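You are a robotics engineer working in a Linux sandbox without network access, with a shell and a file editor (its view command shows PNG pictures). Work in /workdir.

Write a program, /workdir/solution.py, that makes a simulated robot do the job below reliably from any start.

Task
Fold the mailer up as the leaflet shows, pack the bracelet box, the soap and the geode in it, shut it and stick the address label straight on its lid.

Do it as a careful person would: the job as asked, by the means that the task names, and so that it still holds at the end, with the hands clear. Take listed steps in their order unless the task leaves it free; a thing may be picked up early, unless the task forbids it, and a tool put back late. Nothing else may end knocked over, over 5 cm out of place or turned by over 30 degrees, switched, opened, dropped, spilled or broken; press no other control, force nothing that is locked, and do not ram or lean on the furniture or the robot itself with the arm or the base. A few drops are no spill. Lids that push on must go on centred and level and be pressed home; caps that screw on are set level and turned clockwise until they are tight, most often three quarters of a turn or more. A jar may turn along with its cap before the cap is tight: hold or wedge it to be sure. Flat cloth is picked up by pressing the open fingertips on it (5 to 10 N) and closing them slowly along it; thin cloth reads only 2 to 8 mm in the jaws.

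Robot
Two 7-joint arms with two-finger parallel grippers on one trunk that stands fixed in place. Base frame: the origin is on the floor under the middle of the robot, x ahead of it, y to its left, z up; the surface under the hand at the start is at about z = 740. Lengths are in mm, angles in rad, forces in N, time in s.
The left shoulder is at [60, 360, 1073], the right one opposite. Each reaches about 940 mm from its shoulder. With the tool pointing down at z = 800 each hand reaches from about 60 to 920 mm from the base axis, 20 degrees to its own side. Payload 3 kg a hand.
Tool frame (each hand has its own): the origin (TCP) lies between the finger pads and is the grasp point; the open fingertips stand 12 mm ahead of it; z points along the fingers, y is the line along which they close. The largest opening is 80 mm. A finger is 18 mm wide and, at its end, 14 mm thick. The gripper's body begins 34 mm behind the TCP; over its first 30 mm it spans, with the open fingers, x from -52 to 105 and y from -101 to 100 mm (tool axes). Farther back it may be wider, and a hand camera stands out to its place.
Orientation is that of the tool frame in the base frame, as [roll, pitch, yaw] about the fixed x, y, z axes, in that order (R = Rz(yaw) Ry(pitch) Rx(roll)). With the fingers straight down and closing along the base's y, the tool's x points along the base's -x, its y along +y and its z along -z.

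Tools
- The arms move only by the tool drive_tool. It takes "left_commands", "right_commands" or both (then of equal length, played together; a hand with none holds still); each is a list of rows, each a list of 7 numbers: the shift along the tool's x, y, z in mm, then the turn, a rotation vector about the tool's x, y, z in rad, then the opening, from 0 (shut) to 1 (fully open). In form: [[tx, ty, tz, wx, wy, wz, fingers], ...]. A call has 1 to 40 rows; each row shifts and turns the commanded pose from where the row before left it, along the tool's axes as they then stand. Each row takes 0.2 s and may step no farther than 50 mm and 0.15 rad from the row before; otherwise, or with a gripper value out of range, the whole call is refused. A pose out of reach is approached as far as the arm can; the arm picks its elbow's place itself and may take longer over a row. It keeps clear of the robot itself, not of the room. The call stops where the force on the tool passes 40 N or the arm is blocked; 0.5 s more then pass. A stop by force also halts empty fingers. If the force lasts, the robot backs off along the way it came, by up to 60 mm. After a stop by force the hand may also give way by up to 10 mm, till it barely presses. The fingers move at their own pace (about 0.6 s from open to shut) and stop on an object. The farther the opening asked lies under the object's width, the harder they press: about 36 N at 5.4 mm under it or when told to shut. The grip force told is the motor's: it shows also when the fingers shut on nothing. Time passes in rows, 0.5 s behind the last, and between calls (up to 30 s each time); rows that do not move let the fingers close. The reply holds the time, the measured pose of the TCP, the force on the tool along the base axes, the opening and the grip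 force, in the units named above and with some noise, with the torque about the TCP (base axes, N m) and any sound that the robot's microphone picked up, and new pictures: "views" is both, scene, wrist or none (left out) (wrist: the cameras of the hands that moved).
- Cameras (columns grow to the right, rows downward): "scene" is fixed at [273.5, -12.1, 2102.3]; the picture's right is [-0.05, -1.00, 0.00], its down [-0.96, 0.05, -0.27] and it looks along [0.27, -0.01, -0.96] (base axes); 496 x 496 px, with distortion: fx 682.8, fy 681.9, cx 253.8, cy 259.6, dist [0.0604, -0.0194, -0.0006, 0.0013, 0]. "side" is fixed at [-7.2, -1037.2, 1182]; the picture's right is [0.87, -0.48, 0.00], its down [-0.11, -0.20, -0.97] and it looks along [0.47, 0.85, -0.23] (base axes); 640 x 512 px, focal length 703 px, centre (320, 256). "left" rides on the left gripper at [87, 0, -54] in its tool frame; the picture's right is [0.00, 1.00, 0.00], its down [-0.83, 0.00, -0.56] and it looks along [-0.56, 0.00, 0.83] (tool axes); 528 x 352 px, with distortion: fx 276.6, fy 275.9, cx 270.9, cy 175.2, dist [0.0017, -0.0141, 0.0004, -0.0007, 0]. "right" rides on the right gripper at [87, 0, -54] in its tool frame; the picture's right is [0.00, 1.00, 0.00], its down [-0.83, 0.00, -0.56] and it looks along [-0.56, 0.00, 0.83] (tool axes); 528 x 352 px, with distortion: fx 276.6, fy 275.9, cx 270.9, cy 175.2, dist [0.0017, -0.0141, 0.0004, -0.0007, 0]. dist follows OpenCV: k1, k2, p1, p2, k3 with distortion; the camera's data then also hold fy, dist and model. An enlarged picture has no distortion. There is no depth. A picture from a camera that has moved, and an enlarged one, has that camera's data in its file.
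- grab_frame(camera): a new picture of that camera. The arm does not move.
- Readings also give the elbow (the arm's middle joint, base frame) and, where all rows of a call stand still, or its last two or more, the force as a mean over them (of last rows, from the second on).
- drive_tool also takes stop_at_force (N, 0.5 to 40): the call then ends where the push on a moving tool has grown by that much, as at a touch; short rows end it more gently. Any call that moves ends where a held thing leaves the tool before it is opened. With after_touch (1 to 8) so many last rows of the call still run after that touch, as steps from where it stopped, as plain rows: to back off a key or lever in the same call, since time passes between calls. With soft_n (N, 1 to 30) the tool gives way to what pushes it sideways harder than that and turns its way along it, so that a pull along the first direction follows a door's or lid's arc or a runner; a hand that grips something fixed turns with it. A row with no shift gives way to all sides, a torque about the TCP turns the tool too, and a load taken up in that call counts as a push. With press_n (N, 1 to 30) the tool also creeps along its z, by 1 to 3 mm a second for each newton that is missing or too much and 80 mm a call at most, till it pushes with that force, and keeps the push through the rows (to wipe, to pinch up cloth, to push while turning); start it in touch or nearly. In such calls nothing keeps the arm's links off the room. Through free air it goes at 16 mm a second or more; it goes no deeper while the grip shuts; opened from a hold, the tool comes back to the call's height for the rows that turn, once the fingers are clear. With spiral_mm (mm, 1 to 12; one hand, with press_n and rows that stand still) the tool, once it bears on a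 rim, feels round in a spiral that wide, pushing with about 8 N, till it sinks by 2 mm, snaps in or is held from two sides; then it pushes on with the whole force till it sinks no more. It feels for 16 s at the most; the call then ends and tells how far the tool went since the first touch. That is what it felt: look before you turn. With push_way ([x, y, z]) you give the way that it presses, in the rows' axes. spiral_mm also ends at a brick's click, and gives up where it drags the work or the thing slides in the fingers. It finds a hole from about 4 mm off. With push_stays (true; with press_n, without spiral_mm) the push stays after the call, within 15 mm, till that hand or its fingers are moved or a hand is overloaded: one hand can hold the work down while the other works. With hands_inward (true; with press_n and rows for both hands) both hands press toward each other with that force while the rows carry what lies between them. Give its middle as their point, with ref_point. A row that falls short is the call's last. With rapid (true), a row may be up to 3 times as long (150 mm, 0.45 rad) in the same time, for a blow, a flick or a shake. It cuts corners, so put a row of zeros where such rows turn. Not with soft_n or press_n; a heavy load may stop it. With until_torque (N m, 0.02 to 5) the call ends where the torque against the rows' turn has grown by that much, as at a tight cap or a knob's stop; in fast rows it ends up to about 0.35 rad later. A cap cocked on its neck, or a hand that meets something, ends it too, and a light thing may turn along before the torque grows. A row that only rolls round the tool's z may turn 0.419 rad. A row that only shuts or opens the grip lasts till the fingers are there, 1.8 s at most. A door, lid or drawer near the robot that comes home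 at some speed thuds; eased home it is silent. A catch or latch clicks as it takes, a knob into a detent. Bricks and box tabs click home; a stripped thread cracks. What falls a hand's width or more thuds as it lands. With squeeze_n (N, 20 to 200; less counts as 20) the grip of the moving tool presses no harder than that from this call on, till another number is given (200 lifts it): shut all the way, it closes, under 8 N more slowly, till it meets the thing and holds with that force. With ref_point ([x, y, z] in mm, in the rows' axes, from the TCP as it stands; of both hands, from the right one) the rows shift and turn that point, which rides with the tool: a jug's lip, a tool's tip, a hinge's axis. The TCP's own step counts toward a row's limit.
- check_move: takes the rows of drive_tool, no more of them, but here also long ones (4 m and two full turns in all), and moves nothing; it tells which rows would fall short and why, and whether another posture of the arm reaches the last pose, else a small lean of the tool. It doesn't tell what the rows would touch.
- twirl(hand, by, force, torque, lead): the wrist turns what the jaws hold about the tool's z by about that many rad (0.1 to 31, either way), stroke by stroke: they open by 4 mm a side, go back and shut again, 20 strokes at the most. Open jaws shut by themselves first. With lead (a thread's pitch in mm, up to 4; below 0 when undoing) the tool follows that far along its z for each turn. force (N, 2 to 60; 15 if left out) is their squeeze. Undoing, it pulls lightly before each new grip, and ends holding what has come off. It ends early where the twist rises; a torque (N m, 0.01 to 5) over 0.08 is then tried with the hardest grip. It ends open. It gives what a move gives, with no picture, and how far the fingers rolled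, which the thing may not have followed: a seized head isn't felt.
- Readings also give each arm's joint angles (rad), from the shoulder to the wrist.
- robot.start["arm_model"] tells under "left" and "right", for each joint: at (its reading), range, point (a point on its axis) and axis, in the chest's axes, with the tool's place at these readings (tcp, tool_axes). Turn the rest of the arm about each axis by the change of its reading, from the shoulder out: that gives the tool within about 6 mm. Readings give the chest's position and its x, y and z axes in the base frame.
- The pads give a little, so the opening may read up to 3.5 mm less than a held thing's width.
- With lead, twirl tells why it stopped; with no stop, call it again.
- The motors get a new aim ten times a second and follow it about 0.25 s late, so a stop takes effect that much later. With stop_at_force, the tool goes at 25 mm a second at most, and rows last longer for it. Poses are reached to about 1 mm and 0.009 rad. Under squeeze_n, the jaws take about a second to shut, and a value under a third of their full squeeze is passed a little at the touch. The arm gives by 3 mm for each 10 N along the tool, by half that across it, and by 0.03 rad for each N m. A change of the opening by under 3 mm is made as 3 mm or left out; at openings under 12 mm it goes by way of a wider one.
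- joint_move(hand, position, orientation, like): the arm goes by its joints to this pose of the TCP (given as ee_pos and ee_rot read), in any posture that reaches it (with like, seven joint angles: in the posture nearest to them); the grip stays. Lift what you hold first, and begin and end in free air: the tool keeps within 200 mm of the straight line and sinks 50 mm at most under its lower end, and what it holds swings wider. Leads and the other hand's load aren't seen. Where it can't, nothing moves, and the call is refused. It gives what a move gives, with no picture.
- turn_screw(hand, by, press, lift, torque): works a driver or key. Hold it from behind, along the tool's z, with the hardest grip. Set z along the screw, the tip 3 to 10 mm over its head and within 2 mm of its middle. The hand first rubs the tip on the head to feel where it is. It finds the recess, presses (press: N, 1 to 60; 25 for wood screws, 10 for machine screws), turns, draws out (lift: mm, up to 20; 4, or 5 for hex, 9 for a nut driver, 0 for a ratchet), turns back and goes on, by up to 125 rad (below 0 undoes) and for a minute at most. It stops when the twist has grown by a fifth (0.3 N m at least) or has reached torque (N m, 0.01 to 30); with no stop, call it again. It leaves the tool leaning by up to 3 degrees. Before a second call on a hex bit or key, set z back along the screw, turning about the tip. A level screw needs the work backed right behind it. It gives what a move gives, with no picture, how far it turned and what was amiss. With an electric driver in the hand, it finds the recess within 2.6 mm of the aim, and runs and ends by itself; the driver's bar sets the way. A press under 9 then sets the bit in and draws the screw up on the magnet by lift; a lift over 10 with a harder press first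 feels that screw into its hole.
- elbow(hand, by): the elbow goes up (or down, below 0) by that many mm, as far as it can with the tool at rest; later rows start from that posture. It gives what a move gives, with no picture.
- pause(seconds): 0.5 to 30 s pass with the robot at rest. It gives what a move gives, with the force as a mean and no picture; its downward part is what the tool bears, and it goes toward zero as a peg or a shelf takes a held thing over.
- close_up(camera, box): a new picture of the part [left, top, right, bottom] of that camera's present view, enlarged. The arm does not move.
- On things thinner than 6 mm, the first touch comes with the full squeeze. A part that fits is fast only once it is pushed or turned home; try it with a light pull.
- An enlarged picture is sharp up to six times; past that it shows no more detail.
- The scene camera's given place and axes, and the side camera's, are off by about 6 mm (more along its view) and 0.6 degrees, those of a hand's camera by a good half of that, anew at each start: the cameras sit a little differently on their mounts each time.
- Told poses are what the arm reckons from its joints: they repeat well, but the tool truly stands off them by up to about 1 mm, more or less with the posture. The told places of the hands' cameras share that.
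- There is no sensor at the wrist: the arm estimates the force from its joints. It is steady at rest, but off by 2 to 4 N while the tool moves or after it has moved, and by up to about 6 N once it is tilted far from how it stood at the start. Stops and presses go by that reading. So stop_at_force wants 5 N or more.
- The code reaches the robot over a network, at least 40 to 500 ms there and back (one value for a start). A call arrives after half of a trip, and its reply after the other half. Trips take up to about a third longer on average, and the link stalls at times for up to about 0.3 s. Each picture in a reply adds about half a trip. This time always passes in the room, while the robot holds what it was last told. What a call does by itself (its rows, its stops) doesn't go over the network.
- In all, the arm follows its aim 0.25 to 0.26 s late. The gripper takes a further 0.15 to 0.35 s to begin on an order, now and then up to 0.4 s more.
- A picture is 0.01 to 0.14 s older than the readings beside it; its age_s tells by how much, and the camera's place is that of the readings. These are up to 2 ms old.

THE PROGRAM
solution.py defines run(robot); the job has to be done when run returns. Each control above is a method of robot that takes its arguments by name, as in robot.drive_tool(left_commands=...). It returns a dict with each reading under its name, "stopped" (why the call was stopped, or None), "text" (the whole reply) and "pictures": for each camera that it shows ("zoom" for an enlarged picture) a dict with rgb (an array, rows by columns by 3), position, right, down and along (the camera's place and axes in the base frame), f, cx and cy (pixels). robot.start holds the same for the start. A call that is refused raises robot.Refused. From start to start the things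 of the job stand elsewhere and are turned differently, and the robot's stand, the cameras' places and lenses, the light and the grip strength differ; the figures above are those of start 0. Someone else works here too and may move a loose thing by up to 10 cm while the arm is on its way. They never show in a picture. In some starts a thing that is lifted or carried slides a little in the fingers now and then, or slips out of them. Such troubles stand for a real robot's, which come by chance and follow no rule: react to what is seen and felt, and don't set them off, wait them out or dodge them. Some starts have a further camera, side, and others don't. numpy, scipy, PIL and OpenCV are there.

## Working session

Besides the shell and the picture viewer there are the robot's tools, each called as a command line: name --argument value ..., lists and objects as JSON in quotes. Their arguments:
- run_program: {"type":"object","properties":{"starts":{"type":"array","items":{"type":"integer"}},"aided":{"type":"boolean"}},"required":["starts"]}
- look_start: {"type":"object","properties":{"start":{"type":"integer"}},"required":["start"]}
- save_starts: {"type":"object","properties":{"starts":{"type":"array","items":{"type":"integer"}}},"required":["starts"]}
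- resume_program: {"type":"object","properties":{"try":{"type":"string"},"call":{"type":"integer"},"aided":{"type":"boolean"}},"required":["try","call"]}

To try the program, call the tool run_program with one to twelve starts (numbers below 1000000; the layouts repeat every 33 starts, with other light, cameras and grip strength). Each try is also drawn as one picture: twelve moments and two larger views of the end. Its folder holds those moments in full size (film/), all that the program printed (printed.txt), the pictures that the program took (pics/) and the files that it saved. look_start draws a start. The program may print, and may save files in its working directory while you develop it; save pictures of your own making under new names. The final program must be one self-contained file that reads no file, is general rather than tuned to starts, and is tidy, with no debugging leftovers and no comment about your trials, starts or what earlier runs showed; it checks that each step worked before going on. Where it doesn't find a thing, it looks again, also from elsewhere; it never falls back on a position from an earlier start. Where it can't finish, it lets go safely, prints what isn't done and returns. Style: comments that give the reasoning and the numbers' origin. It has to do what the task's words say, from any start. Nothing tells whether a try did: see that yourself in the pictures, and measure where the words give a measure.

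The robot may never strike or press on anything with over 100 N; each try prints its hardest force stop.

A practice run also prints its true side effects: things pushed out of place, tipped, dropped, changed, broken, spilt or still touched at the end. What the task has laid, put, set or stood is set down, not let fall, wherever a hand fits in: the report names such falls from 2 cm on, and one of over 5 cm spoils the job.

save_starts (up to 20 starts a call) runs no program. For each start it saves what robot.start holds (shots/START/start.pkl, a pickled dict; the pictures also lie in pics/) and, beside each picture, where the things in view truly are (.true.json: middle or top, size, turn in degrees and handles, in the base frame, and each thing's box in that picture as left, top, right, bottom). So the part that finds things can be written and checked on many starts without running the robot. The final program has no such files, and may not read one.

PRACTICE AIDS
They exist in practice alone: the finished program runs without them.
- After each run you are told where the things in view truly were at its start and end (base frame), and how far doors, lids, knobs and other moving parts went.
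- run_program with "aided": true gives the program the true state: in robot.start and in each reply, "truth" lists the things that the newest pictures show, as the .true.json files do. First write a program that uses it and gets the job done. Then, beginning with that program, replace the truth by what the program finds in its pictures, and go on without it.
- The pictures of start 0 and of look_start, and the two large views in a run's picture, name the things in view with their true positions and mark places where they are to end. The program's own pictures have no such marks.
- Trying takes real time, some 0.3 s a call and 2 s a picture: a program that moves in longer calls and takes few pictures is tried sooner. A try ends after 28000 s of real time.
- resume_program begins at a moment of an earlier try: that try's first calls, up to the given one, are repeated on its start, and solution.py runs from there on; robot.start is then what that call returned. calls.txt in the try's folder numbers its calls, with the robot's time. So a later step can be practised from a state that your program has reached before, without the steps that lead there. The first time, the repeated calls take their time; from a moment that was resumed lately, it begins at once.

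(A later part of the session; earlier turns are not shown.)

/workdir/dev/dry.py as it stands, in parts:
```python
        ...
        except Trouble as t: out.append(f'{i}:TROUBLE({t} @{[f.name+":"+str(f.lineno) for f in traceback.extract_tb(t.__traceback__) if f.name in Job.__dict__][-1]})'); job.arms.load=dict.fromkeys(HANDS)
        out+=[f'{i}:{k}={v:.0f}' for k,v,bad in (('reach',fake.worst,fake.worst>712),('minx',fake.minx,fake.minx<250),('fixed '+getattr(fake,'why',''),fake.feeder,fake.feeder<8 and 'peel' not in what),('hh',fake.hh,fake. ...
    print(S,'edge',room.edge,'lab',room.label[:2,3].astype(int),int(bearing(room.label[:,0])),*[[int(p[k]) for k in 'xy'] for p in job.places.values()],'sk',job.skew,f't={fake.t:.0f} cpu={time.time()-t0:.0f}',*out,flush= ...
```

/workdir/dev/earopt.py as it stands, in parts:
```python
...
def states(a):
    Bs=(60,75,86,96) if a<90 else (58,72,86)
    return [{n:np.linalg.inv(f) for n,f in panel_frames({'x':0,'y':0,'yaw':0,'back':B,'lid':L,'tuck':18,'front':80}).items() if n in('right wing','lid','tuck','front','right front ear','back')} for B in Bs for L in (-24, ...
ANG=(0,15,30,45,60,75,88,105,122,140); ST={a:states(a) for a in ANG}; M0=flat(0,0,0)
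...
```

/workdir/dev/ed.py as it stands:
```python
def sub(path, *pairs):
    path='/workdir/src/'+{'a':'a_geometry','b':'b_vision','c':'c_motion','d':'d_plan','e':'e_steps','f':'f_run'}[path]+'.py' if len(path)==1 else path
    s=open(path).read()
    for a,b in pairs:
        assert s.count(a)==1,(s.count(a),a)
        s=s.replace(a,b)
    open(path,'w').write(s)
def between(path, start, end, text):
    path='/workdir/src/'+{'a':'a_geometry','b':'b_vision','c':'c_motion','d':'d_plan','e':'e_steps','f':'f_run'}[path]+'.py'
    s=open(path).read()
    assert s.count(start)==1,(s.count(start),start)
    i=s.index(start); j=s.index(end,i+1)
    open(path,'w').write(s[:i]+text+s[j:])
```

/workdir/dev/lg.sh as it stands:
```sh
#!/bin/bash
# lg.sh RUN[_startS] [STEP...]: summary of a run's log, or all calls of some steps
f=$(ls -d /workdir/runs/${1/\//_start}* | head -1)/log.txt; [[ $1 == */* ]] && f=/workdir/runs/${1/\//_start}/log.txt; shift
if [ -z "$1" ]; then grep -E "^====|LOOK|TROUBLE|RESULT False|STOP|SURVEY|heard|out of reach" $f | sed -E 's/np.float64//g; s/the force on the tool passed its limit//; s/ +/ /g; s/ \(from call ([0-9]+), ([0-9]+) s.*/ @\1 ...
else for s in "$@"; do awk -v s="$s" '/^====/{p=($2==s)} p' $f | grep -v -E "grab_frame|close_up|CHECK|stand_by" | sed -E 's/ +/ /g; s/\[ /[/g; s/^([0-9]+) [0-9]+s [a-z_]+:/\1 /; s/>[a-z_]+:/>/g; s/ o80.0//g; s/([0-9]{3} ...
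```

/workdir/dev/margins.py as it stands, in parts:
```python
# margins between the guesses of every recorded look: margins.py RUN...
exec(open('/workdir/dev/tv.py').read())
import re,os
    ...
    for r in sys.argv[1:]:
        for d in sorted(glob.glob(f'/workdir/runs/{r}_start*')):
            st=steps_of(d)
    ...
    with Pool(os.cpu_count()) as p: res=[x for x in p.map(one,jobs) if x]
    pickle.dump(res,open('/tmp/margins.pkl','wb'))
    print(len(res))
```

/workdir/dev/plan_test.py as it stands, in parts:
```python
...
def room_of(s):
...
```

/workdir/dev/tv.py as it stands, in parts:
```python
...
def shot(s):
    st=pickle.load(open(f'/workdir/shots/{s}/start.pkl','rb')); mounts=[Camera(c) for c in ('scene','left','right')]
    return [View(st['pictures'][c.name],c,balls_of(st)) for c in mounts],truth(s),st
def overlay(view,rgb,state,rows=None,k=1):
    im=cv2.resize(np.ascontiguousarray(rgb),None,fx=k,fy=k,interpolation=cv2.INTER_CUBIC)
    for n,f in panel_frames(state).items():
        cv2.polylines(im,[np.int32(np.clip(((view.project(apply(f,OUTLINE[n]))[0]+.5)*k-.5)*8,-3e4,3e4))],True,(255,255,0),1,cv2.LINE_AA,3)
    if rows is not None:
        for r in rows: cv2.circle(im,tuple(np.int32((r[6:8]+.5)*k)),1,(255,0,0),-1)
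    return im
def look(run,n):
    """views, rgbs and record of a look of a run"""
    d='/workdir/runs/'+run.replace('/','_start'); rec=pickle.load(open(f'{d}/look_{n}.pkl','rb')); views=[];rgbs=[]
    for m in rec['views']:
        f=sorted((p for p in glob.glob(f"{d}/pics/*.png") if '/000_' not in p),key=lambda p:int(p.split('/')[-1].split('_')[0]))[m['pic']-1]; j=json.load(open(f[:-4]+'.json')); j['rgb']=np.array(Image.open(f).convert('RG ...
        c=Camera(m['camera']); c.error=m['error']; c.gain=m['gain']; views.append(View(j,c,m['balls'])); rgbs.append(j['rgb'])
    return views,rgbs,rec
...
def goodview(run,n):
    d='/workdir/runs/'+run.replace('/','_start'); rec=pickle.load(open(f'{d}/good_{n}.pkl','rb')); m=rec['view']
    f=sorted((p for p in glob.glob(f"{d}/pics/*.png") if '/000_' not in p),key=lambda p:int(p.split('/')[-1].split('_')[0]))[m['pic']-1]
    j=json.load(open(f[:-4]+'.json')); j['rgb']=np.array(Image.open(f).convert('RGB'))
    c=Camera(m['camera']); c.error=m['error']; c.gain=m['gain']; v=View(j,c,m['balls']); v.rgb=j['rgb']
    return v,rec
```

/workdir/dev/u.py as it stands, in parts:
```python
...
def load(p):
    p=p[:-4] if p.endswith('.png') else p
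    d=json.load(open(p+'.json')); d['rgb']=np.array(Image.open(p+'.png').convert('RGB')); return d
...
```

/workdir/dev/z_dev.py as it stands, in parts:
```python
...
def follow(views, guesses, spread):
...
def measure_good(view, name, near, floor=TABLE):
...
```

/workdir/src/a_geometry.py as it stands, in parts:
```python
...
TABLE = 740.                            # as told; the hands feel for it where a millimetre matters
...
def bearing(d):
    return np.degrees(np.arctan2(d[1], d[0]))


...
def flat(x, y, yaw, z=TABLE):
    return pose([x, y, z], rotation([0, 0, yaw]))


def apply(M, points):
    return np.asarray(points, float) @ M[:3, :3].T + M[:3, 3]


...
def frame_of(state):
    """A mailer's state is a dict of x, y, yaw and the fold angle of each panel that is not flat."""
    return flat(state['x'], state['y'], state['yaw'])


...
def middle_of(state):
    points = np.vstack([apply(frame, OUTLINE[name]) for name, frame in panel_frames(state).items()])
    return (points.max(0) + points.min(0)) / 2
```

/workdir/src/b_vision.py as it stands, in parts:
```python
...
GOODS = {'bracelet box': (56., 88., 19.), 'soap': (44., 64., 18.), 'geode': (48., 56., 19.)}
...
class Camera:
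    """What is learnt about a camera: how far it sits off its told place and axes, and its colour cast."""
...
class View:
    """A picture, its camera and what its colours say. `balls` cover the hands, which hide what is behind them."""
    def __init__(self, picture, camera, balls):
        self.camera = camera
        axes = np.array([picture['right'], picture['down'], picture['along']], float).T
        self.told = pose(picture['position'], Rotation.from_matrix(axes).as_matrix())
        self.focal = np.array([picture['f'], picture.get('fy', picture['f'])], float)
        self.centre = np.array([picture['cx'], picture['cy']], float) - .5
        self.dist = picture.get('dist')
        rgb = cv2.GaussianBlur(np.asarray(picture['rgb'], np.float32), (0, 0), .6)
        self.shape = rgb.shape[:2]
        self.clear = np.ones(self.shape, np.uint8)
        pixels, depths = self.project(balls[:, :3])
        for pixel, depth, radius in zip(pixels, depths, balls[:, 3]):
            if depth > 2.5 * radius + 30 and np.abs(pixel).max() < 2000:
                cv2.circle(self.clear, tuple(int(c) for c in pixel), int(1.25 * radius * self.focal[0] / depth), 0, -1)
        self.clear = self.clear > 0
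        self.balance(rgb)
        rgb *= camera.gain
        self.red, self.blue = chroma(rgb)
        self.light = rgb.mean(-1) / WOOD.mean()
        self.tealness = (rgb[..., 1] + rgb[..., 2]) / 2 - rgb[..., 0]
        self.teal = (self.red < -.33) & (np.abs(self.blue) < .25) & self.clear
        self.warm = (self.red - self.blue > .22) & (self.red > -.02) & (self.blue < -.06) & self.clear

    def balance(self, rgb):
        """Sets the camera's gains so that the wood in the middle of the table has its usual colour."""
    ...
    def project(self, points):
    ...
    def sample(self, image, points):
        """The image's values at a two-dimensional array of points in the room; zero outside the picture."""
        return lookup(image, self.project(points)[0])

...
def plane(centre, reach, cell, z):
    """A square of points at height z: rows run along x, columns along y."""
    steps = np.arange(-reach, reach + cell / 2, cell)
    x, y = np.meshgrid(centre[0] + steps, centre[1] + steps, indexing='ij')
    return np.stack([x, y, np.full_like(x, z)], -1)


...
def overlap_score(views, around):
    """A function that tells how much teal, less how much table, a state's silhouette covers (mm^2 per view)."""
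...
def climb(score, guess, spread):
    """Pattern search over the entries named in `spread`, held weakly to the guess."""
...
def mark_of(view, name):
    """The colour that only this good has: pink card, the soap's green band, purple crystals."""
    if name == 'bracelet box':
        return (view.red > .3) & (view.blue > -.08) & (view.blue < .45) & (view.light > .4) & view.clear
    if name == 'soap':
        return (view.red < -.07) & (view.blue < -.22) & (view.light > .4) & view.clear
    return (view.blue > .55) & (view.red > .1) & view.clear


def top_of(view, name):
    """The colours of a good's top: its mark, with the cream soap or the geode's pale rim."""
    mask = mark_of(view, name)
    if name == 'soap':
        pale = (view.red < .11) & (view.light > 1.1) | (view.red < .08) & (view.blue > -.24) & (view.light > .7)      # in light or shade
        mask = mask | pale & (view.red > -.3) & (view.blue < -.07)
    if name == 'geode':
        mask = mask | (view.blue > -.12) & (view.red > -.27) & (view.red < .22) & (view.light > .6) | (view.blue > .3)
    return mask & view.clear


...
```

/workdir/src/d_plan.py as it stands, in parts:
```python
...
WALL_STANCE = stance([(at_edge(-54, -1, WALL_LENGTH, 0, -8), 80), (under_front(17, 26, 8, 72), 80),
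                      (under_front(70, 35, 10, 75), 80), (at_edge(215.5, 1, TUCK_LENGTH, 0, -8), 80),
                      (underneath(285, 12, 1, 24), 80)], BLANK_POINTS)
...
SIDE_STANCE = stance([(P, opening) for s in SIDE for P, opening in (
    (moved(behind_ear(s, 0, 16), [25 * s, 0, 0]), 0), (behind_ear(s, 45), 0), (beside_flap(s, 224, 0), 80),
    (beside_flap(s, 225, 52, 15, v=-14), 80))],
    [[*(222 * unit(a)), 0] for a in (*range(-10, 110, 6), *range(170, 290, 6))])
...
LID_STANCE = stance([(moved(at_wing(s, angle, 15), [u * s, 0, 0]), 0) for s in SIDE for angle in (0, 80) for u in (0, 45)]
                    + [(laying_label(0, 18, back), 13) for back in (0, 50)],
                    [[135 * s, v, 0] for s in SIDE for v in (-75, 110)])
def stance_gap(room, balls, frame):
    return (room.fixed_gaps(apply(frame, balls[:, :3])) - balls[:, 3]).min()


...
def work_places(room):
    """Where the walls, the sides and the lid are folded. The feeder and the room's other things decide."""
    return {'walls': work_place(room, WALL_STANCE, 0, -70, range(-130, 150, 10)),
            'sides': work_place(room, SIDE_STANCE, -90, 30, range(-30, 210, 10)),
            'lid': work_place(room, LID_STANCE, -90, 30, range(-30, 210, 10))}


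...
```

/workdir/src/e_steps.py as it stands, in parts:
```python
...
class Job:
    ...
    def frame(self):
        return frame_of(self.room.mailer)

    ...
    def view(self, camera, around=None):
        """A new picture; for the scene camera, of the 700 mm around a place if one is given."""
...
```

```bash
cd /workdir && grep -E "LOOK|^====" runs/110_start23/log.txt | sed -n '/==== 7/,/==== 8/p' | cut -c1-150; ls runs/110_start23/look_* runs/110_start25/look_* | tr '\n' ' ' | sed 's#runs/110_start##g'; cat > /tmp/r1.py <<'EOF'
exec(open('/workdir/dev/tv.py').read())
def swap(run,n,files):
    views,rgbs,rec=look(run,n); out=[];R=[]
    for m,f in zip(rec['views'],files):
        j=json.load(open(f[:-4]+'.json')); j['rgb']=np.array(Image.open(f).convert('RGB'))
        c=Camera(m['camera']); c.error=m['error']; c.gain=m['gain']; out.append(View(j,c,m['balls'])); R.append(j['rgb'])
    return out,R,rec
def f(st): return ' '.join(f'{k}={v:.0f}' for k,v in st.items())
res=pickle.load(open('/tmp/margins.pkl','rb'))
for run,files in (('110/23',['484_zoom','485_right']),('110/25',['363_zoom','364_left','365_right'])):
    n=[r[1] for r in res if r[0]==run and 'right front ear' in r[5]][0]
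    views,rgbs,rec=swap(run,n,[f'/workdir/runs/109_start{run[4:]}/pics/{x}.png' for x in files])
    g=rec['guesses']; score=overlap_score(views,middle_of(g[0]))
    print(run,n)
    for x in g:
        st,sc=climb(score,x,rec['spread']); print('  ',f(x),'\n    ->',f(st),round(sc))
    st=follow(views,g,rec['spread']); print('  found',f(st))
    ims=[overlay(v,r,st) for v,r in zip(views,rgbs)]
    ims=[cv2.resize(i,None,fx=352/i.shape[0],fy=352/i.shape[0],interpolation=cv2.INTER_AREA) for i in ims]
    Image.fromarray(np.hstack(ims)).save(f'/tmp/look{run[4:]}.png')
EOF
python3 /tmp/r1.py
```

```text
==== 7 fold the right ears (from call 349, 543 s, real 654 s)
   LOOK x=520 y=52(+1.2) yaw=-90 F=80 B=63 L=-15 T=16 rbe=82  [0.3s 0.99]
   LOOK x=521 y=53(+1.6) yaw=-90 F=80 B=64 L=-16 T=17 rbe=82 rfe=85  [0.3s 0.99]
==== 8 fold the left ears (from call 379, 618 s, real 778 s)
23/look_150.pkl 23/look_167.pkl 23/look_183.pkl 23/look_198.pkl 23/look_220.pkl 23/look_249.pkl 23/look_284.pkl 23/look_313.pkl 23/look_336.pkl 23/look_349.pkl 23/look_364.pkl 23/look_377.pkl 23/look_397.pkl 23/look_410.pkl 23/look_433.pkl 23/look_78.pkl 25/look_100.pkl 25/look_117.pkl 25/look_140.pkl 25/look_170.pkl 25/look_203.pkl 25/look_232.pkl 25/look_254.pkl 25/look_272.pkl 25/look_296.pkl 25/look_332.pkl 25/look_376.pkl 25/look_389.pkl 25/look_411.pkl 25/look_83.pkl 110/23 377
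   back=63 front=80 lid=-15 right back ear=82 tuck=16 x=520 y=52 yaw=-90 right front ear=85 
    -> back=65 front=84 lid=-19 right back ear=82 right front ear=85 tuck=18 x=520 y=43 yaw=-90 52570
   back=63 front=80 lid=-15 right back ear=82 tuck=16 x=520 y=52 yaw=-90 
    -> back=69 front=82 lid=-23 right back ear=82 right front ear=19 tuck=16 x=523 y=43 yaw=-91 52676
  found back=64 front=80 lid=-18 right back ear=82 right front ear=19 tuck=14 x=520 y=42 yaw=-90
110/25 332
   back=65 front=80 lid=-17 right back ear=83 tuck=14 x=470 y=90 yaw=-90 right front ear=85 
    -> back=65 front=83 lid=-17 right back ear=89 right front ear=85 tuck=14 x=468 y=91 yaw=-90 64735
   back=65 front=80 lid=-17 right back ear=83 tuck=14 x=470 y=90 yaw=-90 
    -> back=65 front=83 lid=-17 right back ear=89 right front ear=18 tuck=14 x=468 y=91 yaw=-90 64661
  found back=67 front=81 lid=-21 right back ear=84 right front ear=87 tuck=16 x=468 y=92 yaw=-90
```

```bash
cd /workdir && cat dev/plan_test.py | head -40; cat dev/dry.py | head -70; cat dev/dryall.sh; cat dev/lay.py | head -30
```

```text
exec(open('/workdir/dev/tv.py').read())
import sys,time
def room_of(s):
    views,tr,st=shot(s)
    room=Room()
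    m=tr['mailer']; room.mailer={'x':m['centre'][0],'y':m['centre'][1],'yaw':m['yaw']}
    for n in GOODS:
        if n in tr: room.goods[n]=flat(*tr[n]['centre'][:2],tr[n]['yaw'])
    l=tr['address label']
    room.label=flat(*l['centre'][:2],wrap(l['yaw']+90,-90,180),815)
    room.chart(views)
    x,y=room.GRID[...,0],room.GRID[...,1]
    hidden=(room.clutter==0)&((x>room.edge+400)|(y>560)|(y<-560))
    room.clutter=ndimage.distance_transform_edt(~hidden)*room.CELL
    return room
def px(p): return np.int32(np.stack([(700-p[...,1])*.3,(1050-p[...,0])*.3],-1))
def drawblank(im,st,col):
    for n,f in panel_frames(st).items(): cv2.polylines(im,[px(apply(f,OUTLINE[n]))],True,col,1)
def drawgood(im,n,f,col):
    a,b=np.array(GOODS[n][:2])/2
    cv2.polylines(im,[px(apply(f,[[a,b,0],[-a,b,0],[-a,-b,0],[a,-b,0]]))],True,col,2)
if __name__=='__main__':
  ims=[]
  for s in map(int,sys.argv[1:]):
    room=room_of(s); t=time.time()
    PL=work_places(room); W,B=PL['walls'],PL['sides']
    t1=time.time(); sl=plan_slides(room,room.mailer,W,False); t2=time.time()
    use=ground_in_use(room,sl,PL)
    im=np.full((270,420,3),255,np.uint8)
    G=px(room.GRID)
    for mask,col in((use==0,(225,225,255)),(room.clutter==0,(150,150,150))):
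        for p in G[mask]: cv2.circle(im,tuple(map(int,p)),1,col,-1)
    cv2.line(im,(0,int((1050-room.edge)*.3)),(420,int((1050-room.edge)*.3)),(0,0,0),1)
    F,h=room.feeder(); cv2.fillPoly(im,[px(apply(F,np.array([[1,1,0],[-1,1,0],[-1,-1,0],[1,-1,0]])*h))],(60,60,60))
    drawblank(im,room.mailer,(0,150,150))
    costs=[];at=room.mailer
    for pair,stop in sl:
        drawblank(im,stop,(255,120,0) if stop is not sl[-1][1] else (0,0,255))
        costs.append(round(slide_cost(room,between(at,stop,9),pair,False))); at=stop
    parks=[]
"""Kinematic dry run of the whole job on saved layouts: dry.py S... (no physics, no pictures)"""
import sys
__name__='x'
exec(open('/workdir/dev/plan_test.py').read())
import importlib.util, traceback
sp=importlib.util.spec_from_file_location('geo','/workdir/dev/geo.py'); geo=importlib.util.module_from_spec(sp); sp.loader.exec_module(geo)
def reach(h,P):
    d=P[:3,3]-207*P[:3,2]-np.r_[SHOULDER[h],1073.2]; ax=d@P[:3,2]
    return np.hypot(ax,np.sqrt(max(d@d-ax*ax,0))-88)
class Fake:
    Refused=Exception
    def __init__(s,start):
        s.start=start; s.P={h:pose(start[h+'_ee_pos'],Rotation.from_euler('xyz',start[h+'_ee_rot']).as_matrix()) for h in HANDS}
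        s.o={h:80. for h in HANDS}; s.q={h:start[h+'_joint angles'] for h in HANDS}; s.worst=0; s.minx=1e3; s.width=3.; s.t=0; s.feeder=1e3; s.hh=1e3; s.low=1e3
    def roll(s,kw):
        out={}
        for h in HANDS:
            if h+'_commands' in kw:
                P=s.P[h]; out[h]=[]
                for r in kw[h+'_commands']:
                    P=P@pose(r[:3],rotation(np.degrees(r[3:6]))); out[h].append((P,r[6]*80))
        return out
    def check_move(s,**kw):
        return {'text':'fall short' if any(reach(h,P)>719 for h,t in s.roll(kw).items() for P,_ in t) else ''}
    def drive_tool(s,**kw):
        tr=s.roll(kw); n=len(next(iter(tr.values()))); s.t+=.2*n+.7
        B={h:np.array([balls_at(*e) for e in tr[h]]) if h in tr else np.array([balls_at(s.P[h],s.o[h])]*n) for h in HANDS}
        s.hh=min(s.hh,gaps_between(B['left'],B['right']).min())
        for h,t in tr.items():
            s.worst=max(s.worst,max(reach(h,P) for P,_ in t)); s.minx=min(s.minx,min((P[:3,3]-207*P[:3,2])[0] for P,_ in t))
            g=(job.room.fixed_gaps(B[h][...,:3])-B[h][...,3]); gf=(box_distance(*job.room.feeder(),B[h][...,:3])-B[h][...,3]).min()
            if g.min()<s.feeder: s.feeder=g.min(); s.why=h[0]+('F' if gf<g.min()+.1 else 'C')+str(g.argmin()%g.shape[1])+'@'+[f.name+':'+str(f.lineno) for f in traceback.extract_stack() if f.name in Job.__dict__][0]
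            s.low=min(s.low,(B[h][:,6:,2]-B[h][:,6:,3]).min()-TABLE)
            s.P[h],o=t[-1]; s.o[h]=o if o>0 else (s.width if h=='left' else 3.)
            s.q[h]=geo.ik(h,s.P[h],s.q[h],25)[0]
        return s.pause()
    def pause(s,seconds=0):
        s.t+=seconds
        r={'text':'','stopped':None}
        for h in HANDS: r.update({h+'_ee_pos':s.P[h][:3,3],h+'_ee_rot':Rotation.from_matrix(s.P[h][:3,:3]).as_euler('xyz'),h+'_opening':s.o[h],h+'_joint angles':s.q[h],h+'_force':[0,0,0]})
        return r
class Dry(Job):
    def view(s,*a,**k): return None
    def look(s,hands=HANDS,held=False,**k):
        s.stand_by(**dict.fromkeys(hands,SIDE_VIEW)); s.before=None; return []
    def take(s,name,packing):
        s.robot.width=GOODS[name][0]; return Job.take(s,name,packing)
    def put(s,*a):
        Job.put(s,*a); s.robot.width=3.
def measure_good(view,name,near,floor=TABLE):
    return None if job.carried else job.room.goods[name] if name in job.room.goods else job.frame()@flat(*((-44,3,0) if name[0]=='b' else (*PACKING[name][:2],90)),3)
def find_label(*a): return None
Dry.seek_label=lambda s:(s.arms.travel({'right':camera_pose('right',s.room.label[:3,3],bearing(s.room.label[:,0])+200,68,240)},{'right':80.}),s.room.label)[1]
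Arms.feel=lambda s,places:(s.land(places,0),dict.fromkeys(places,0.))[1]
for S in map(int,sys.argv[1:]):
    st=pickle.load(open(f'/workdir/shots/{S}/start.pkl','rb')); fake=Fake(st); job=Dry(fake); job.room=job.arms.room=room=room_of(S)
    job.places=work_places(room)
    out=[]; t0=time.time()
    for i,(what,place,step,tries) in enumerate(job.steps()):
        if i==0: continue
        fake.worst,fake.minx,fake.feeder,fake.hh,fake.low=0,1e3,1e3,1e3,1e3
        try: step(0)
        except Trouble as t: out.append(f'{i}:TROUBLE({t} @{[f.name+":"+str(f.lineno) for f in traceback.extract_tb(t.__traceback__) if f.name in Job.__dict__][-1]})'); job.arms.load=dict.fromkeys(HANDS)
        out+=[f'{i}:{k}={v:.0f}' for k,v,bad in (('reach',fake.worst,fake.worst>712),('minx',fake.minx,fake.minx<250),('fixed '+getattr(fake,'why',''),fake.feeder,fake.feeder<8 and 'peel' not in what),('hh',fake.hh,fake.hh<2),('low',fake.low,fake.low<2)) if bad]
    print(S,'edge',room.edge,'lab',room.label[:2,3].astype(int),int(bearing(room.label[:,0])),*[[int(p[k]) for k in 'xy'] for p in job.places.values()],'sk',job.skew,f't={fake.t:.0f} cpu={time.time()-t0:.0f}',*out,flush=True)
#!/bin/bash
cd /workdir; python3 dev/dry.py 0 1 2 3 4 5 6 7 8 9 > /tmp/d0.txt 2>&1 &
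python3 dev/dry.py 10 11 12 13 14 15 16 17 18 19 > /tmp/d1.txt 2>&1; wait; cat /tmp/d0.txt /tmp/d1.txt | cut -c1-420
exec(open('/workdir/dev/geo.py').read())
import glob
def truth(s):
    d={}
    for f in glob.glob(f'/workdir/shots/{s}/pics/*.true.json'):
        j=json.load(open(f))
        for t in (j if isinstance(j,list) else j['things']): d[t['name']]=t
    return d
if __name__=='__main__':
    ims=[]
    for s in range(20):
        d=truth(s); p=load(f'/workdir/shots/{s}/pics/000_scene')
        im=rect(p,[0,0,740],[0,-1,0],[1,0,0],(-700,650),(200,1100),0.28); im=np.ascontiguousarray(im)
        for x in range(300,1100,100): cv2.line(im,(0,int((1100-x)*.28)),(6,int((1100-x)*.28)),(255,0,0),1)
        cv2.putText(im,str(s),(10,14),0,.5,(255,0,0),2); ims.append(im)
        print(s,*[f"{n[:4]} {d[n]['centre'][0]:.0f},{d[n]['centre'][1]:.0f},{d[n]['yaw']:.0f} |" for n in ('mailer','address label','bracelet box','soap','geode') if n in d])
    Image.fromarray(np.vstack([np.hstack(ims[i:i+4]) for i in range(0,20,4)])).save('/workdir/pics/m.png')
```

```bash
cd /workdir && cat > dev/places.py <<'EOF'
# stance gaps at the work places of all saved layouts
__name__='x'
exec(open('/workdir/dev/plan_test.py').read())
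for s in map(int,sys.argv[1:]):
    try: room=room_of(s)
    except Exception as e: print(s,'?',repr(e)); continue
    PL=work_places(room); clutter=room.clutter
    out=[]
    for (k,p),b in zip(PL.items(),(WALL_STANCE,SIDE_STANCE,LID_STANCE)):
        room.clutter=clutter; g=stance_gap(room,b,frame_of(p)); room.clutter=None; gf=stance_gap(room,b,frame_of(p))
        out.append(f"{k} {p['x']:.0f},{p['y']:.0f} gap {g:.0f}/{gf:.0f}")
    print(s,'edge',room.edge,'label',room.label[:2,3].astype(int),int(bearing(room.label[:,0])),*out,sep='  ')
EOF
python3 dev/places.py $(seq 0 29)
```

```text
0  edge  435.0  label  [ 613 -336]  -2  walls 560,50 gap 51/51  sides 520,80 gap 48/48  lid 560,60 gap 50/50
1  edge  445.0  label  [ 671 -230]  -31  walls 520,-10 gap 45/45  sides 560,170 gap 39/39  lid 520,90 gap 40/40
2  edge  500.0  label  [ 732 -325]  29  walls 575,-50 gap 49/49  sides 575,70 gap 44/44  lid 575,50 gap 49/49
3  edge  400.0  label  [ 691 -420]  37  walls 525,-70 gap 84/84  sides 525,30 gap 88/88  lid 525,30 gap 79/79
4  edge  345.0  label  [ 394 -357]  10  walls 490,40 gap 45/45  sides 500,140 gap 23/27  lid 510,40 gap 51/51
5  edge  345.0  label  [ 607 -365]  0  walls 490,-70 gap 45/45  sides 510,50 gap 49/49  lid 520,30 gap 48/48
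6  edge  410.0  label  [ 523 -281]  -1  walls 535,100 gap 47/47  sides 545,200 gap 29/29  lid 535,110 gap 46/46
7  edge  390.0  label  [ 480 -433]  -28  walls 520,-70 gap 45/45  sides 520,70 gap 49/49  lid 520,30 gap 77/86
8  edge  450.0  label  [ 522 -299]  -12  walls 565,70 gap 46/46  sides 585,190 gap 44/44  lid 575,70 gap 46/46
9  edge  395.0  label  [ 578 -220]  9  walls 480,140 gap 44/44  sides 470,190 gap 45/45  lid 520,180 gap 47/47
10  edge  450.0  label  [ 742 -193]  -39  walls 545,-40 gap 44/44  sides 545,130 gap 45/45  lid 535,30 gap 47/47
11  edge  450.0  label  [ 495 -317]  -6  walls 565,60 gap 52/52  sides 575,160 gap 31/31  lid 565,60 gap 46/51
12  edge  340.0  label  [ 597 -401]  9  walls 520,-30 gap 44/44  sides 500,30 gap 44/44  lid 520,30 gap 67/67
13  edge  495.0  label  [ 699 -288]  -22  walls 570,-10 gap 47/47  sides 570,120 gap 48/48  lid 570,90 gap 44/44
14  edge  435.0  label  [ 412 -292]  13  walls 580,30 gap 44/44  sides 590,120 gap 30/30  lid 600,50 gap 45/45
15  edge  340.0  label  [ 591 -388]  31  walls 520,-10 gap 49/49  sides 520,80 gap 46/46  lid 520,40 gap 50/50
16  edge  450.0  label  [ 648 -287]  7  walls 525,10 gap 44/44  sides 545,130 gap 49/49  lid 565,110 gap 49/49
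17  edge  495.0  label  [ 752 -299]  6  walls 570,-70 gap 53/53  sides 570,90 gap 47/47  lid 570,30 gap 47/47
18  edge  395.0  label  [ 558 -315]  0  walls 520,70 gap 50/50  sides 470,90 gap 41/41  lid 520,80 gap 48/48
19  edge  385.0  label  [ 688 -344]  17  walls 520,-70 gap 52/52  sides 520,50 gap 47/47  lid 520,30 gap 50/50
20  edge  460.0  label  [ 501 -211]  -6  walls 575,140 gap 26/26  sides 605,200 gap -17/-17  lid 575,160 gap 46/46
21  edge  530.0  label  [ 481 -299]  25  walls 605,100 gap 47/47  sides 605,200 gap 17/17  lid 605,120 gap 50/50
22  edge  410.0  label  [ 462 -374]  38  walls 545,50 gap 47/47  sides 605,130 gap 45/45  lid 535,60 gap 47/47
23  edge  450.0  label  [ 586 -420]  -8  walls 575,-40 gap 46/46  sides 565,80 gap 48/48  lid 565,30 gap 71/71
24  edge  450.0  label  [ 720 -297]  16  walls 535,-70 gap 47/47  sides 565,100 gap 44/44  lid 525,30 gap 51/51
25  edge  485.0  label  [ 527 -385]  34  walls 570,50 gap 45/45  sides 570,160 gap 47/47  lid 570,50 gap 45/45
26  edge  445.0  label  [ 686 -245]  7  walls 560,50 gap 47/47  sides 570,170 gap 51/51  lid 570,150 gap 51/51
27  edge  470.0  label  [ 618 -333]  -14  walls 565,50 gap 48/48  sides 545,110 gap 46/46  lid 565,60 gap 50/50
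28  edge  360.0  label  [ 538 -344]  24  walls 520,50 gap 45/45  sides 520,150 gap 44/44  lid 520,90 gap 46/46
29  edge  445.0  label  [ 493 -380]  5  walls 570,10 gap 46/46  sides 570,120 gap 42/42  lid 570,30 gap 64/64
```

```bash
cd /workdir && W=170 dev/lg.sh 110/23 1 | head -40; W=190 dev/lg.sh 110/23 2 | head -30; grep SURVEY runs/110_start2[35]/log.txt | sed 's/np.float64//g' | cut -c1-260
```

```text
==== 1 clear the ground (from call 31, 28 s, real 29 s)
33 1519>1461>1447 travel 8 |l [609 264 881.7] F[-1 -1 0] e-17
 GOOD bracelet box None ([611.0, 264.0, 749.0], 56.0, 0)
36 1519>1461>1450>1435>1367 travel 13 |l [430 329 1071.7] F[0 -1 -1] e38f |r [430 -330 1071.6] F[1 -2 -1] e-39f
 GOOD bracelet box None ([611.0, 264.0, 749.0], 56.0, 0)
41 1519>1461>1447 travel 9 |l [611 261 881.6] F[0 0 -1] e-21
 GOOD bracelet box None ([611.0, 264.0, 749.0], 56.0, 0)
44 1519>1461>1450>1435>1367 travel 9 |l [430 330 1072.3] F[0 0 0] e43f |r [429 -329 1072.7] F[0 -1 -2] e-39f
 GOOD bracelet box None ([611.0, 264.0, 749.0], 56.0, 0)
49 1519>1461>1447 travel 8 |l [611 261 910.3] F[0 0 -1] e-20
 GOOD bracelet box None ([611.0, 264.0, 749.0], 56.0, 0)
52 1519>1461>1450>1435>1367 travel 8 |l [429 330 1071.9] F[2 -1 -1] e47f |r [430 -329 1071.5] F[0 0 -1] e-39f
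 GOOD bracelet box None ([611.0, 264.0, 749.0], 56.0, 0)
57 1519>1461>1447 travel 9 |l [611 262 860.5] F[1 -1 1] e-27
 GOOD bracelet box None ([611.0, 264.0, 749.0], 56.0, 0)
60 1519>1461>1450>1435>1367 travel 9 |l [429 330 1071.6] F[0 -1 0] e51f |r [430 -330 1072.2] F[0 -2 -1] e-39f
 GOOD bracelet box None ([611.0, 264.0, 749.0], 56.0, 0)
65 1519>1461>1447 travel 8 |l [611 261 930.2] F[0 -1 -1] e-21
 GOOD bracelet box None ([611.0, 264.0, 749.0], 56.0, 0)
68 1519>1461>1450>1435>1367 travel 8 |l [429 329 1071.5] F[0 -1 -1] e54f |r [430 -330 1072 ] F[0 -1 -2] e-39f
 GOOD bracelet box None ([611.0, 264.0, 749.0], 56.0, 0)
 TROUBLE the bracelet box is not seen well enough to be taken
72 2135 withdraw pause |l [429 329 1071.5] F[0 0 0] e55f |r [429 -330 1072.1] F[0 -1 -1] e-39f
 LOOK x=604 y=-118 yaw=-117 [0.2s 1.00]
80 1519>1461>1447 travel 8 |l [611 263 880.7] F[0 -1 1] e-17
 GOOD bracelet box None ([611.0, 264.0, 749.0], 56.0, 0)
83 1519>1461>1450>1435>1367 travel 13 |l [429 328 1071.4] F[-1 0 0] e35f |r [429 -330 1071.9] F[0 1 -1] e-35f
 GOOD bracelet box None ([611.0, 264.0, 749.0], 56.0, 0)
88 1519>1461>1447 travel 9 |l [611 262 881 ] F[0 -1 0] e-18
 GOOD bracelet box None ([611.0, 264.0, 749.0], 56.0, 0)
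91 1519>1461>1450>1435>1367 travel 9 |l [429 330 1071 ] F[0 -1 -1] e39f |r [429 -330 1071.8] F[1 0 -1] e-35f
 GOOD bracelet box None ([611.0, 264.0, 749.0], 56.0, 0)
96 1519>1461>1447 travel 8 |l [611 264 911.3] F[-1 0 -1] e-18
 GOOD bracelet box None ([611.0, 264.0, 749.0], 56.0, 0)
99 1519>1461>1450>1435>1367 travel 8 |l [430 329 1071.7] F[0 -1 -1] e42f |r [429 -329 1072.2] F[0 -1 -2] e-35f
 GOOD bracelet box None ([611.0, 264.0, 749.0], 56.0, 0)
104 1519>1461>1447 travel 9 |l [611 262 861.4] F[-1 0 0] e-23
 GOOD bracelet box (array([613.9, 263.4]), 56) ([611.0, 264.0, 749.0], 56.0, 0)
107 1519>1464 travel 4 |l [614 264 796.1] F[-1 -1 1]
 GOOD bracelet box (array([614.2, 262.7]), 56) ([611.0, 264.0, 749.0], 56.0, 0)
==== 2 slide the blank into place (from call 150, 172 s, real 177 s)
152 1577 travel 20 |l [607 61.5 780.3] F[0 0 0] o0.0 e-11 |r [485 -179 784.5] F[0 -1 -1] e-5
153 1578 feel 4 |l [607 61. 757.2] F[1 -1 0] o0.0 |r [484 -180 758.5] F[-1 -2 -1]
154 1578 feel 6 |l [607 61.8 753.1] F[-3 1 5] o0.0 e-9 |r [484 -180 754.7] F[0 0 6] e-5
155 1585 move 1 |l [607 60.8 753.8] F[-1 -1 -1] o0.0 |r [484 -180 755 ] F[0 -1 0]
156 1586 move 4 |l [603 53.5 754.2] F[3 6 0] o0.0 |r [488 -171 754.8] F[-3 -6 -1]
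157 1589 move 29 |l [463 5. 753.2] F[-1 0 0] o0.0 e-41 |r [586 -215 754.6] F[1 -1 -2] e32 STOP stopped in row 22 (right hand): the force on the tool passed its limit at 40 N (the readin
 TROUBLE stopped in row 22 (right hand): the force on the tool passed its limit at 40 N (the readings are from after the stop); the commanded pose is now the measured one
158 2135 withdraw pause |l [463 6.1 753.1] F[0 1 0] o0.0 e-41 |r [586 -214 754.6] F[1 -1 -2] e33
159 2135 withdraw 11 |r [587 -217 809.6] F[0 -1 -1] e30
160 2135 withdraw 11 |l [465 3.9 808 ] F[-1 0 -1] o0.0 e-38
 LOOK x=606 y=-89(+1.4) yaw=-61 [0.2s 1.00]
169 1577 travel 20 |l [596 91.1 781.2] F[0 1 0] o0.0 e-60 |r [727 -146 782.6] F[0 -1 -2] e-8
170 1577 travel joint_move |l [596 90.9 781.4] F[0 1 0] o0.0 e-60
171 1577 travel joint_move |l [596 90.9 781.5] F[0 -1 0] o0.0 e-10
172 1578 feel 4 |l [595 90.7 757.2] F[0 0 0] o0.0 |r [727 -146 759.8] F[-1 -1 0]
173 1578 feel 6 |l [595 91. 752.7] F[-4 2 6] o0.0 e-11 |r [727 -146 754.6] F[0 0 4] e-9
174 1585 move 1 |l [595 90.5 753.8] F[0 0 -1] o0.0 |r [727 -146 755.1] F[0 0 -1]
175 1586 move 4 |l [600 82.1 753.6] F[-3 4 2] o0.0 |r [722 -138 755.6] F[2 -5 -1]
176 1589 move 7 |l [542 92.6 753.3] F[-2 3 0] o0.0 e-21 |r [720 -85.6 755.6] F[3 -4 -2] e1
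177 1590 move 3 |l [536 97.8 754.3] F[0 -1 0] o0.0 |r [726 -90.1 755.7] F[-1 -1 -2]
178 1591 move 3 |l [536 98.3 780.6] F[0 -1 0] o0.0 |r [725 -90.4 782.5] F[-1 -1 -2]
 LOOK x=595 y=-69(+1.2) yaw=-45 [0.2s 1.00]
185 1577 travel 22 |l [779 156 780 ] F[1 0 0] o0.0 e-8 |r [518 -106 782.7] F[0 -1 -2] e-11
186 1578 feel 3 |l [779 156 757 ] F[0 -1 0] o0.0 |r [517 -106 759.1] F[-1 -1 -2]
187 1578 feel 6 |l [778 155 753.2] F[-3 0 5] o0.0 e-7 |r [517 -106 754.7] F[1 -1 4] e-11
188 1585 move 1 |l [778 155 753.8] F[0 -1 0] o0.0 |r [517 -106 755.7] F[-1 -1 -2]
189 1586 move 4 |l [772 150 754.2] F[5 4 -1] o0.0 |r [523 -100 754.9] F[-6 -6 -1]
190 1589 move 31 |l [541 240 753.2] F[0 7 1] o0.0 e-41 |r [542 -112 755.3] F[-1 -9 -2] e27
191 1590 move 3 |l [541 247 753.3] F[1 0 0] o0.0 |r [542 -118 755.6] F[-1 -1 -1]
runs/110_start23/log.txt:   SURVEY x=604 y=-118 yaw=-117 edge 445.0 {'walls': {'x': (570.0), 'y': -40.0, 'yaw': 0.0}, 'sides': {'x': (520.0), 'y': 50.0, 'yaw': -90.0}, 'lid': {'x': (570.0), 'y': -10.0, 'yaw': -90.0}} {'scene': array([ 0.2, -0.5, 10.3, -0.1, -0
runs/110_start25/log.txt:   SURVEY x=458 y=-10 yaw=-128 edge 300.0 {'walls': {'x': (490.0), 'y': 10.0, 'yaw': 0.0}, 'sides': {'x': (470.0), 'y': 90.0, 'yaw': -90.0}, 'lid': {'x': (520.0), 'y': 60.0, 'yaw': -90.0}} {'scene': array([-3.2, -1.4,  5.6, -0.2, -0.5,
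```

```bash
cd /workdir && ls runs/110_start23/good_* | sed 's/.*good_//' | tr '\n' ' '; cat > /tmp/g1.py <<'EOF'
exec(open('/workdir/dev/tv.py').read())
ims=[]
for n in (34,50,105):
    v,rec=goodview('110/23',n)
    m=mark_of(v,'bracelet box')
    im=v.rgb.copy(); o=im.copy(); o[m]=(0,255,0)
    px=v.project(np.array([*rec['truth']['centre'][:2],759.]))[0].astype(int)
    sl=np.s_[max(px[1]-110,0):max(px[1]-110,0)+220,px[0]-110:px[0]+110]
    ims.append(np.hstack([im[sl],o[sl]]))
    pts=apply(flat(*rec['truth']['centre'][:2],rec['truth']['yaw'],759),plane((0,0),24,2.,0))
    print(n,'gain',v.camera.gain*100,'red',np.percentile(v.sample(v.red,pts),[5,25,50,75,95])*100,'blue',np.percentile(v.sample(v.blue,pts),[5,25,50,75,95])*100,'light',np.percentile(v.sample(v.light,pts),[5,50,95])*100, 'raw',np.median(v.sample(v.rgb,pts).reshape(-1,3),0))
Image.fromarray(np.vstack(ims)).resize((660,990)).save('/tmp/m.png')
EOF
python3 /tmp/g1.py
```

```text
102.pkl 105.pkl 108.pkl 119.pkl 122.pkl 133.pkl 136.pkl 31.pkl 34.pkl 39.pkl 42.pkl 47.pkl 50.pkl 55.pkl 58.pkl 63.pkl 66.pkl 71.pkl 81.pkl 86.pkl 89.pkl 94.pkl 97.pkl 34 gain [80.6 85.  90.1] red [25.1 27.6 29.7 33.1 37.6] blue [ 8.6 10.6 11.5 11.9 12.3] light [113.2 142.3 146.9] raw [254.2 177.1 189. ]
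50 gain [79.4 83.5 88.4] red [22.2 25.3 27.7 30.  35.1] blue [ 8.3 10.4 11.2 11.6 12. ] light [119.1 142.1 147.1] raw [254.4 181.7 193.5]
105 gain [85.  89.8 95.4] red [30.9 34.1 35.5 36.8 39.8] blue [ 8.9 11.2 11.9 12.3 12.8] light [107.5 143.3 149.2] raw [252.  164.5 175.3]
```

View /tmp/m.png

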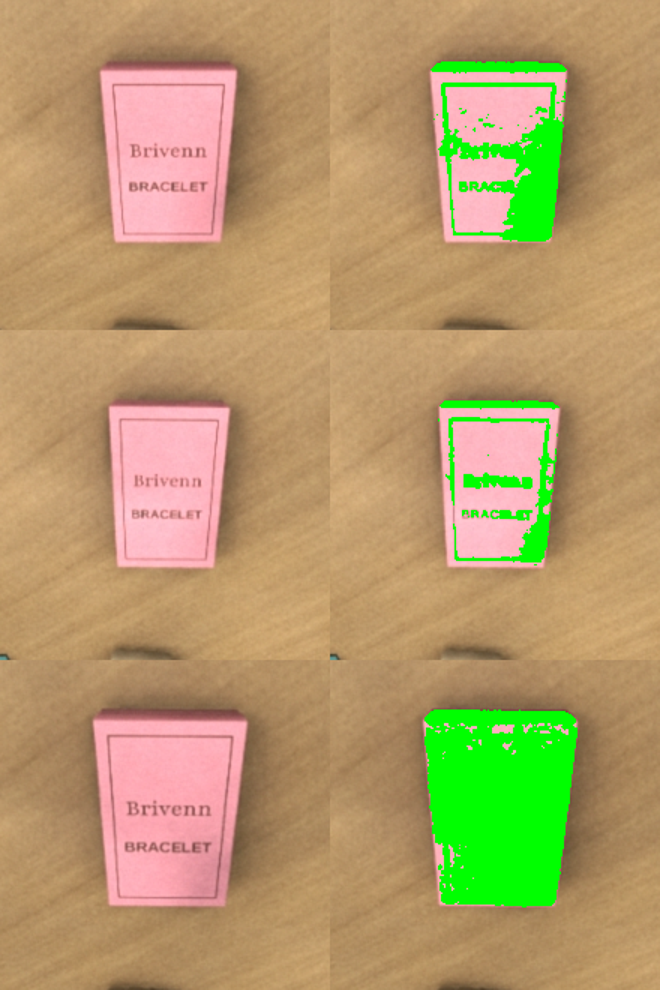

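```bash
cd /workdir && cat > dev/goodstats.py <<'EOF'
# goodstats.py SCALE RUN...: re-measures all recorded close looks at goods, pictures scaled in brightness
exec(open('/workdir/dev/tv.py').read())
import os,collections
from multiprocessing import Pool
def one(a):
    run,n,scales=a
    try: v,rec=goodview(run,n)
    except Exception: return None
    t=rec['truth']
    if not t or v.camera.name!='left': return None
    eye=v.frame()[:3,3]
    if np.linalg.norm(np.array(t['centre'][:2])-rec['near'])>25 or eye[2]>1030: return None
    d='/workdir/runs/'+run.replace('/','_start'); m=rec['view']
    f=sorted((p for p in glob.glob(f"{d}/pics/*.png") if '/000_' not in p),key=lambda p:int(p.split('/')[-1].split('_')[0]))[m['pic']-1]
    j=json.load(open(f[:-4]+'.json')); out=[]
    g0=v.camera.gain.copy()
    for target in scales:      # target = wanted mean gain (small = bright picture)
        k=1 if not target else g0.mean()/target
        j['rgb']=np.clip(v.rgb*k,0,255); c=Camera('left'); c.error=m['error']; c.gain=g0/k
        w=View(j,c,m['balls']); g=measure_good(w,rec['name'],rec['near'],rec['floor'])
        out.append(None if g is None else float(np.linalg.norm(g[:2,3]-t['centre'][:2])))
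    return run,n,rec['name'],rec['floor']>TABLE,g0,out
if __name__=='__main__':
    scales=[float(x) for x in sys.argv[1].split(',')]; jobs=[]
    for r in sys.argv[2:]:
        for d in sorted(glob.glob(f'/workdir/runs/{r}_start*')):
            jobs+=[(d.split('/')[-1].replace('_start','/'),int(f.split('_')[-1][:-4]),scales) for f in glob.glob(d+'/good_*.pkl')]
    with Pool(2) as p: res=[x for x in p.map(one,jobs) if x]
    pickle.dump(res,open('/tmp/goods.pkl','wb'))
    G=np.array([r[4] for r in res]); print(len(res),'mean gain pct',np.percentile(G.mean(1),[0,5,50,95,100])*100,'r/g',np.percentile(G[:,0]/G[:,1],[0,50,100])*100,'b/g',np.percentile(G[:,2]/G[:,1],[0,50,100])*100)
    for name in GOODS:
        for inbox in (False,True):
            rs=[r for r in res if r[2]==name and r[3]==inbox]
            print(name,'in box' if inbox else '',len(rs),*[f"| {s}: miss {sum(r[5][i] is None for r in rs)} max {max([r[5][i] or 0 for r in rs]):.1f}" for i,s in enumerate(scales)])
    print('missed as recorded:',collections.Counter((r[0],r[2]) for r in res if r[5][0] is None))
EOF
time python3 dev/goodstats.py 0,0.85,0.75,0.65,1.6 102 103 105 110
```

```text
297 mean gain pct [ 73.5  81.7 100.  122.7 138.4] r/g [ 94.3 100.  106.4] b/g [ 91.2 101.5 111.1]
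bracelet box  78 | 0.0: miss 14 max 5.0 | 0.85: miss 20 max 5.1 | 0.75: miss 53 max 5.0 | 0.65: miss 70 max 5.1 | 1.6: miss 14 max 5.0
bracelet box in box 27 | 0.0: miss 0 max 4.1 | 0.85: miss 0 max 4.1 | 0.75: miss 1 max 4.2 | 0.65: miss 25 max 4.3 | 1.6: miss 0 max 4.1
soap  61 | 0.0: miss 0 max 3.2 | 0.85: miss 1 max 3.2 | 0.75: miss 17 max 3.2 | 0.65: miss 54 max 3.1 | 1.6: miss 0 max 3.2
soap in box 27 | 0.0: miss 0 max 2.9 | 0.85: miss 0 max 2.9 | 0.75: miss 0 max 2.9 | 0.65: miss 1 max 2.9 | 1.6: miss 0 max 2.9
geode  77 | 0.0: miss 0 max 4.0 | 0.85: miss 0 max 4.0 | 0.75: miss 0 max 4.0 | 0.65: miss 0 max 4.0 | 1.6: miss 0 max 4.0
geode in box 27 | 0.0: miss 0 max 4.4 | 0.85: miss 0 max 4.4 | 0.75: miss 0 max 4.4 | 0.65: miss 3 max 11.1 | 1.6: miss 0 max 4.4
missed as recorded: Counter({('110/23', 'bracelet box'): 8, ('102/14', 'bracelet box'): 4, ('110/20', 'bracelet box'): 2})
real	0m34.359s
user	0m49.607s
sys	0m3.576s
```

```bash
cd /workdir && cat > /tmp/gains.py <<'EOF'
exec(open('/workdir/dev/tv.py').read())
rows=[]
for s in range(30):
    views,tr,st=shot(s)
    rows.append([v.camera.gain.mean() if not np.isscalar(v.camera.gain) else np.nan for v in views])
print(np.round(np.array(rows).T*100))
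EOF
python3 /tmp/gains.py
```

```text
[[ 97. 110.  88.  74. 106. 116. 101. 115.  93. 105. 114. 105. 116.  96. 114. 118.  96.  86.  84. 103. 117. 106. 111. 110. 107. 129. 114. 112. 100.  88.]
 [ 81.  83.  90.  79. 101.  97.  96.  92. 100.  95.  98.  87.  94.  89.  79.  86.  84.  95.  91. 108. 102. 104.  87.  79.  76.  97.  94. 111.  93.  93.]
 [ 79.  97.  96.  85.  97. 103. 119. 102.  93. 118.  85.  79. 108.  74.  84.  98.  89.  97.  nan  95. 117. 109. 114.  91.  92.  99.  99. 109.  92.  97.]]
```

```bash
cd /workdir && python3 - <<'EOF'
exec(open('/workdir/dev/ed.py').read())
sub('b',("""        self.clear = self.clear > 0
        self.balance(rgb)
""","""        self.clear = self.clear > 0
        self.red_clips, self.green_clips = rgb[..., 0] > 245, rgb[..., 1] > 245      # light things pale in a bright picture
        self.balance(rgb)
"""),
("""        return (view.red > .3) & (view.blue > -.08) & (view.blue < .45) & (view.light > .4) & view.clear
""","""        return (view.red > .3 - .2 * view.red_clips) & (view.blue > -.08) & (view.blue < .45) & (view.light > .4) & view.clear
"""),
("""    mask = mark_of(view, name)
    if name == 'soap':
""","""    mask = mark_of(view, name)
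    if name == 'bracelet box':
        mask = mask | view.red_clips & (view.blue > -.08)
    if name == 'soap':
"""),
("""        mask = mask | pale & (view.red > -.3) & (view.blue < -.07)
""","""        mask = mask | pale & (view.red > -.3) & (view.blue < -.07) | view.green_clips
"""))
EOF
python3 dev/goodstats.py 0,0.85,0.75,0.7,0.65,1.6 102 103 105 110; python3 - <<'EOF'
import pickle
for r in pickle.load(open('/tmp/goods.pkl','rb')):
    if any(x is None for x in r[5][:4]): print(r[0],r[1],r[2],r[3],[None if x is None else round(x,1) for x in r[5]])
EOF
```

```text
297 mean gain pct [ 73.5  81.7 100.  122.7 138.4] r/g [ 94.3 100.  106.4] b/g [ 91.2 101.5 111.1]
bracelet box  78 | 0.0: miss 2 max 5.0 | 0.85: miss 11 max 5.0 | 0.75: miss 2 max 5.0 | 0.7: miss 1 max 5.0 | 0.65: miss 21 max 5.4 | 1.6: miss 14 max 5.0
bracelet box in box 27 | 0.0: miss 0 max 4.1 | 0.85: miss 0 max 4.1 | 0.75: miss 0 max 4.1 | 0.7: miss 0 max 4.0 | 0.65: miss 0 max 3.8 | 1.6: miss 0 max 4.1
soap  61 | 0.0: miss 0 max 3.2 | 0.85: miss 0 max 3.2 | 0.75: miss 0 max 3.2 | 0.7: miss 0 max 3.2 | 0.65: miss 1 max 3.1 | 1.6: miss 0 max 3.2
soap in box 27 | 0.0: miss 0 max 2.9 | 0.85: miss 0 max 2.9 | 0.75: miss 0 max 2.9 | 0.7: miss 0 max 2.9 | 0.65: miss 0 max 2.9 | 1.6: miss 0 max 2.9
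geode  77 | 0.0: miss 0 max 4.0 | 0.85: miss 0 max 4.0 | 0.75: miss 0 max 4.0 | 0.7: miss 0 max 4.0 | 0.65: miss 0 max 4.0 | 1.6: miss 0 max 4.0
geode in box 27 | 0.0: miss 0 max 4.4 | 0.85: miss 0 max 4.4 | 0.75: miss 0 max 4.4 | 0.7: miss 0 max 5.1 | 0.65: miss 3 max 11.1 | 1.6: miss 0 max 4.4
missed as recorded: Counter({('110/20', 'bracelet box'): 2})
102/14 77 bracelet box False [2.3, None, 2.2, 1.9, None, None]
102/14 85 bracelet box False [3.0, None, 2.5, 3.3, None, None]
102/14 525 bracelet box False [3.0, None, 3.5, 3.5, 3.2, None]
102/14 69 bracelet box False [1.8, None, 1.9, 2.0, 4.3, None]
110/20 41 bracelet box False [None, None, None, 4.8, None, None]
110/20 35 bracelet box False [None, None, None, None, None, None]
110/23 97 bracelet box False [2.1, None, 2.0, 2.6, None, None]
110/23 81 bracelet box False [2.6, None, 2.5, 2.8, None, None]
110/23 89 bracelet box False [2.6, None, 2.8, 3.9, None, None]
110/23 42 bracelet box False [2.4, None, 2.3, 2.8, None, None]
110/23 58 bracelet box False [3.0, None, 3.0, 3.5, None, None]
```

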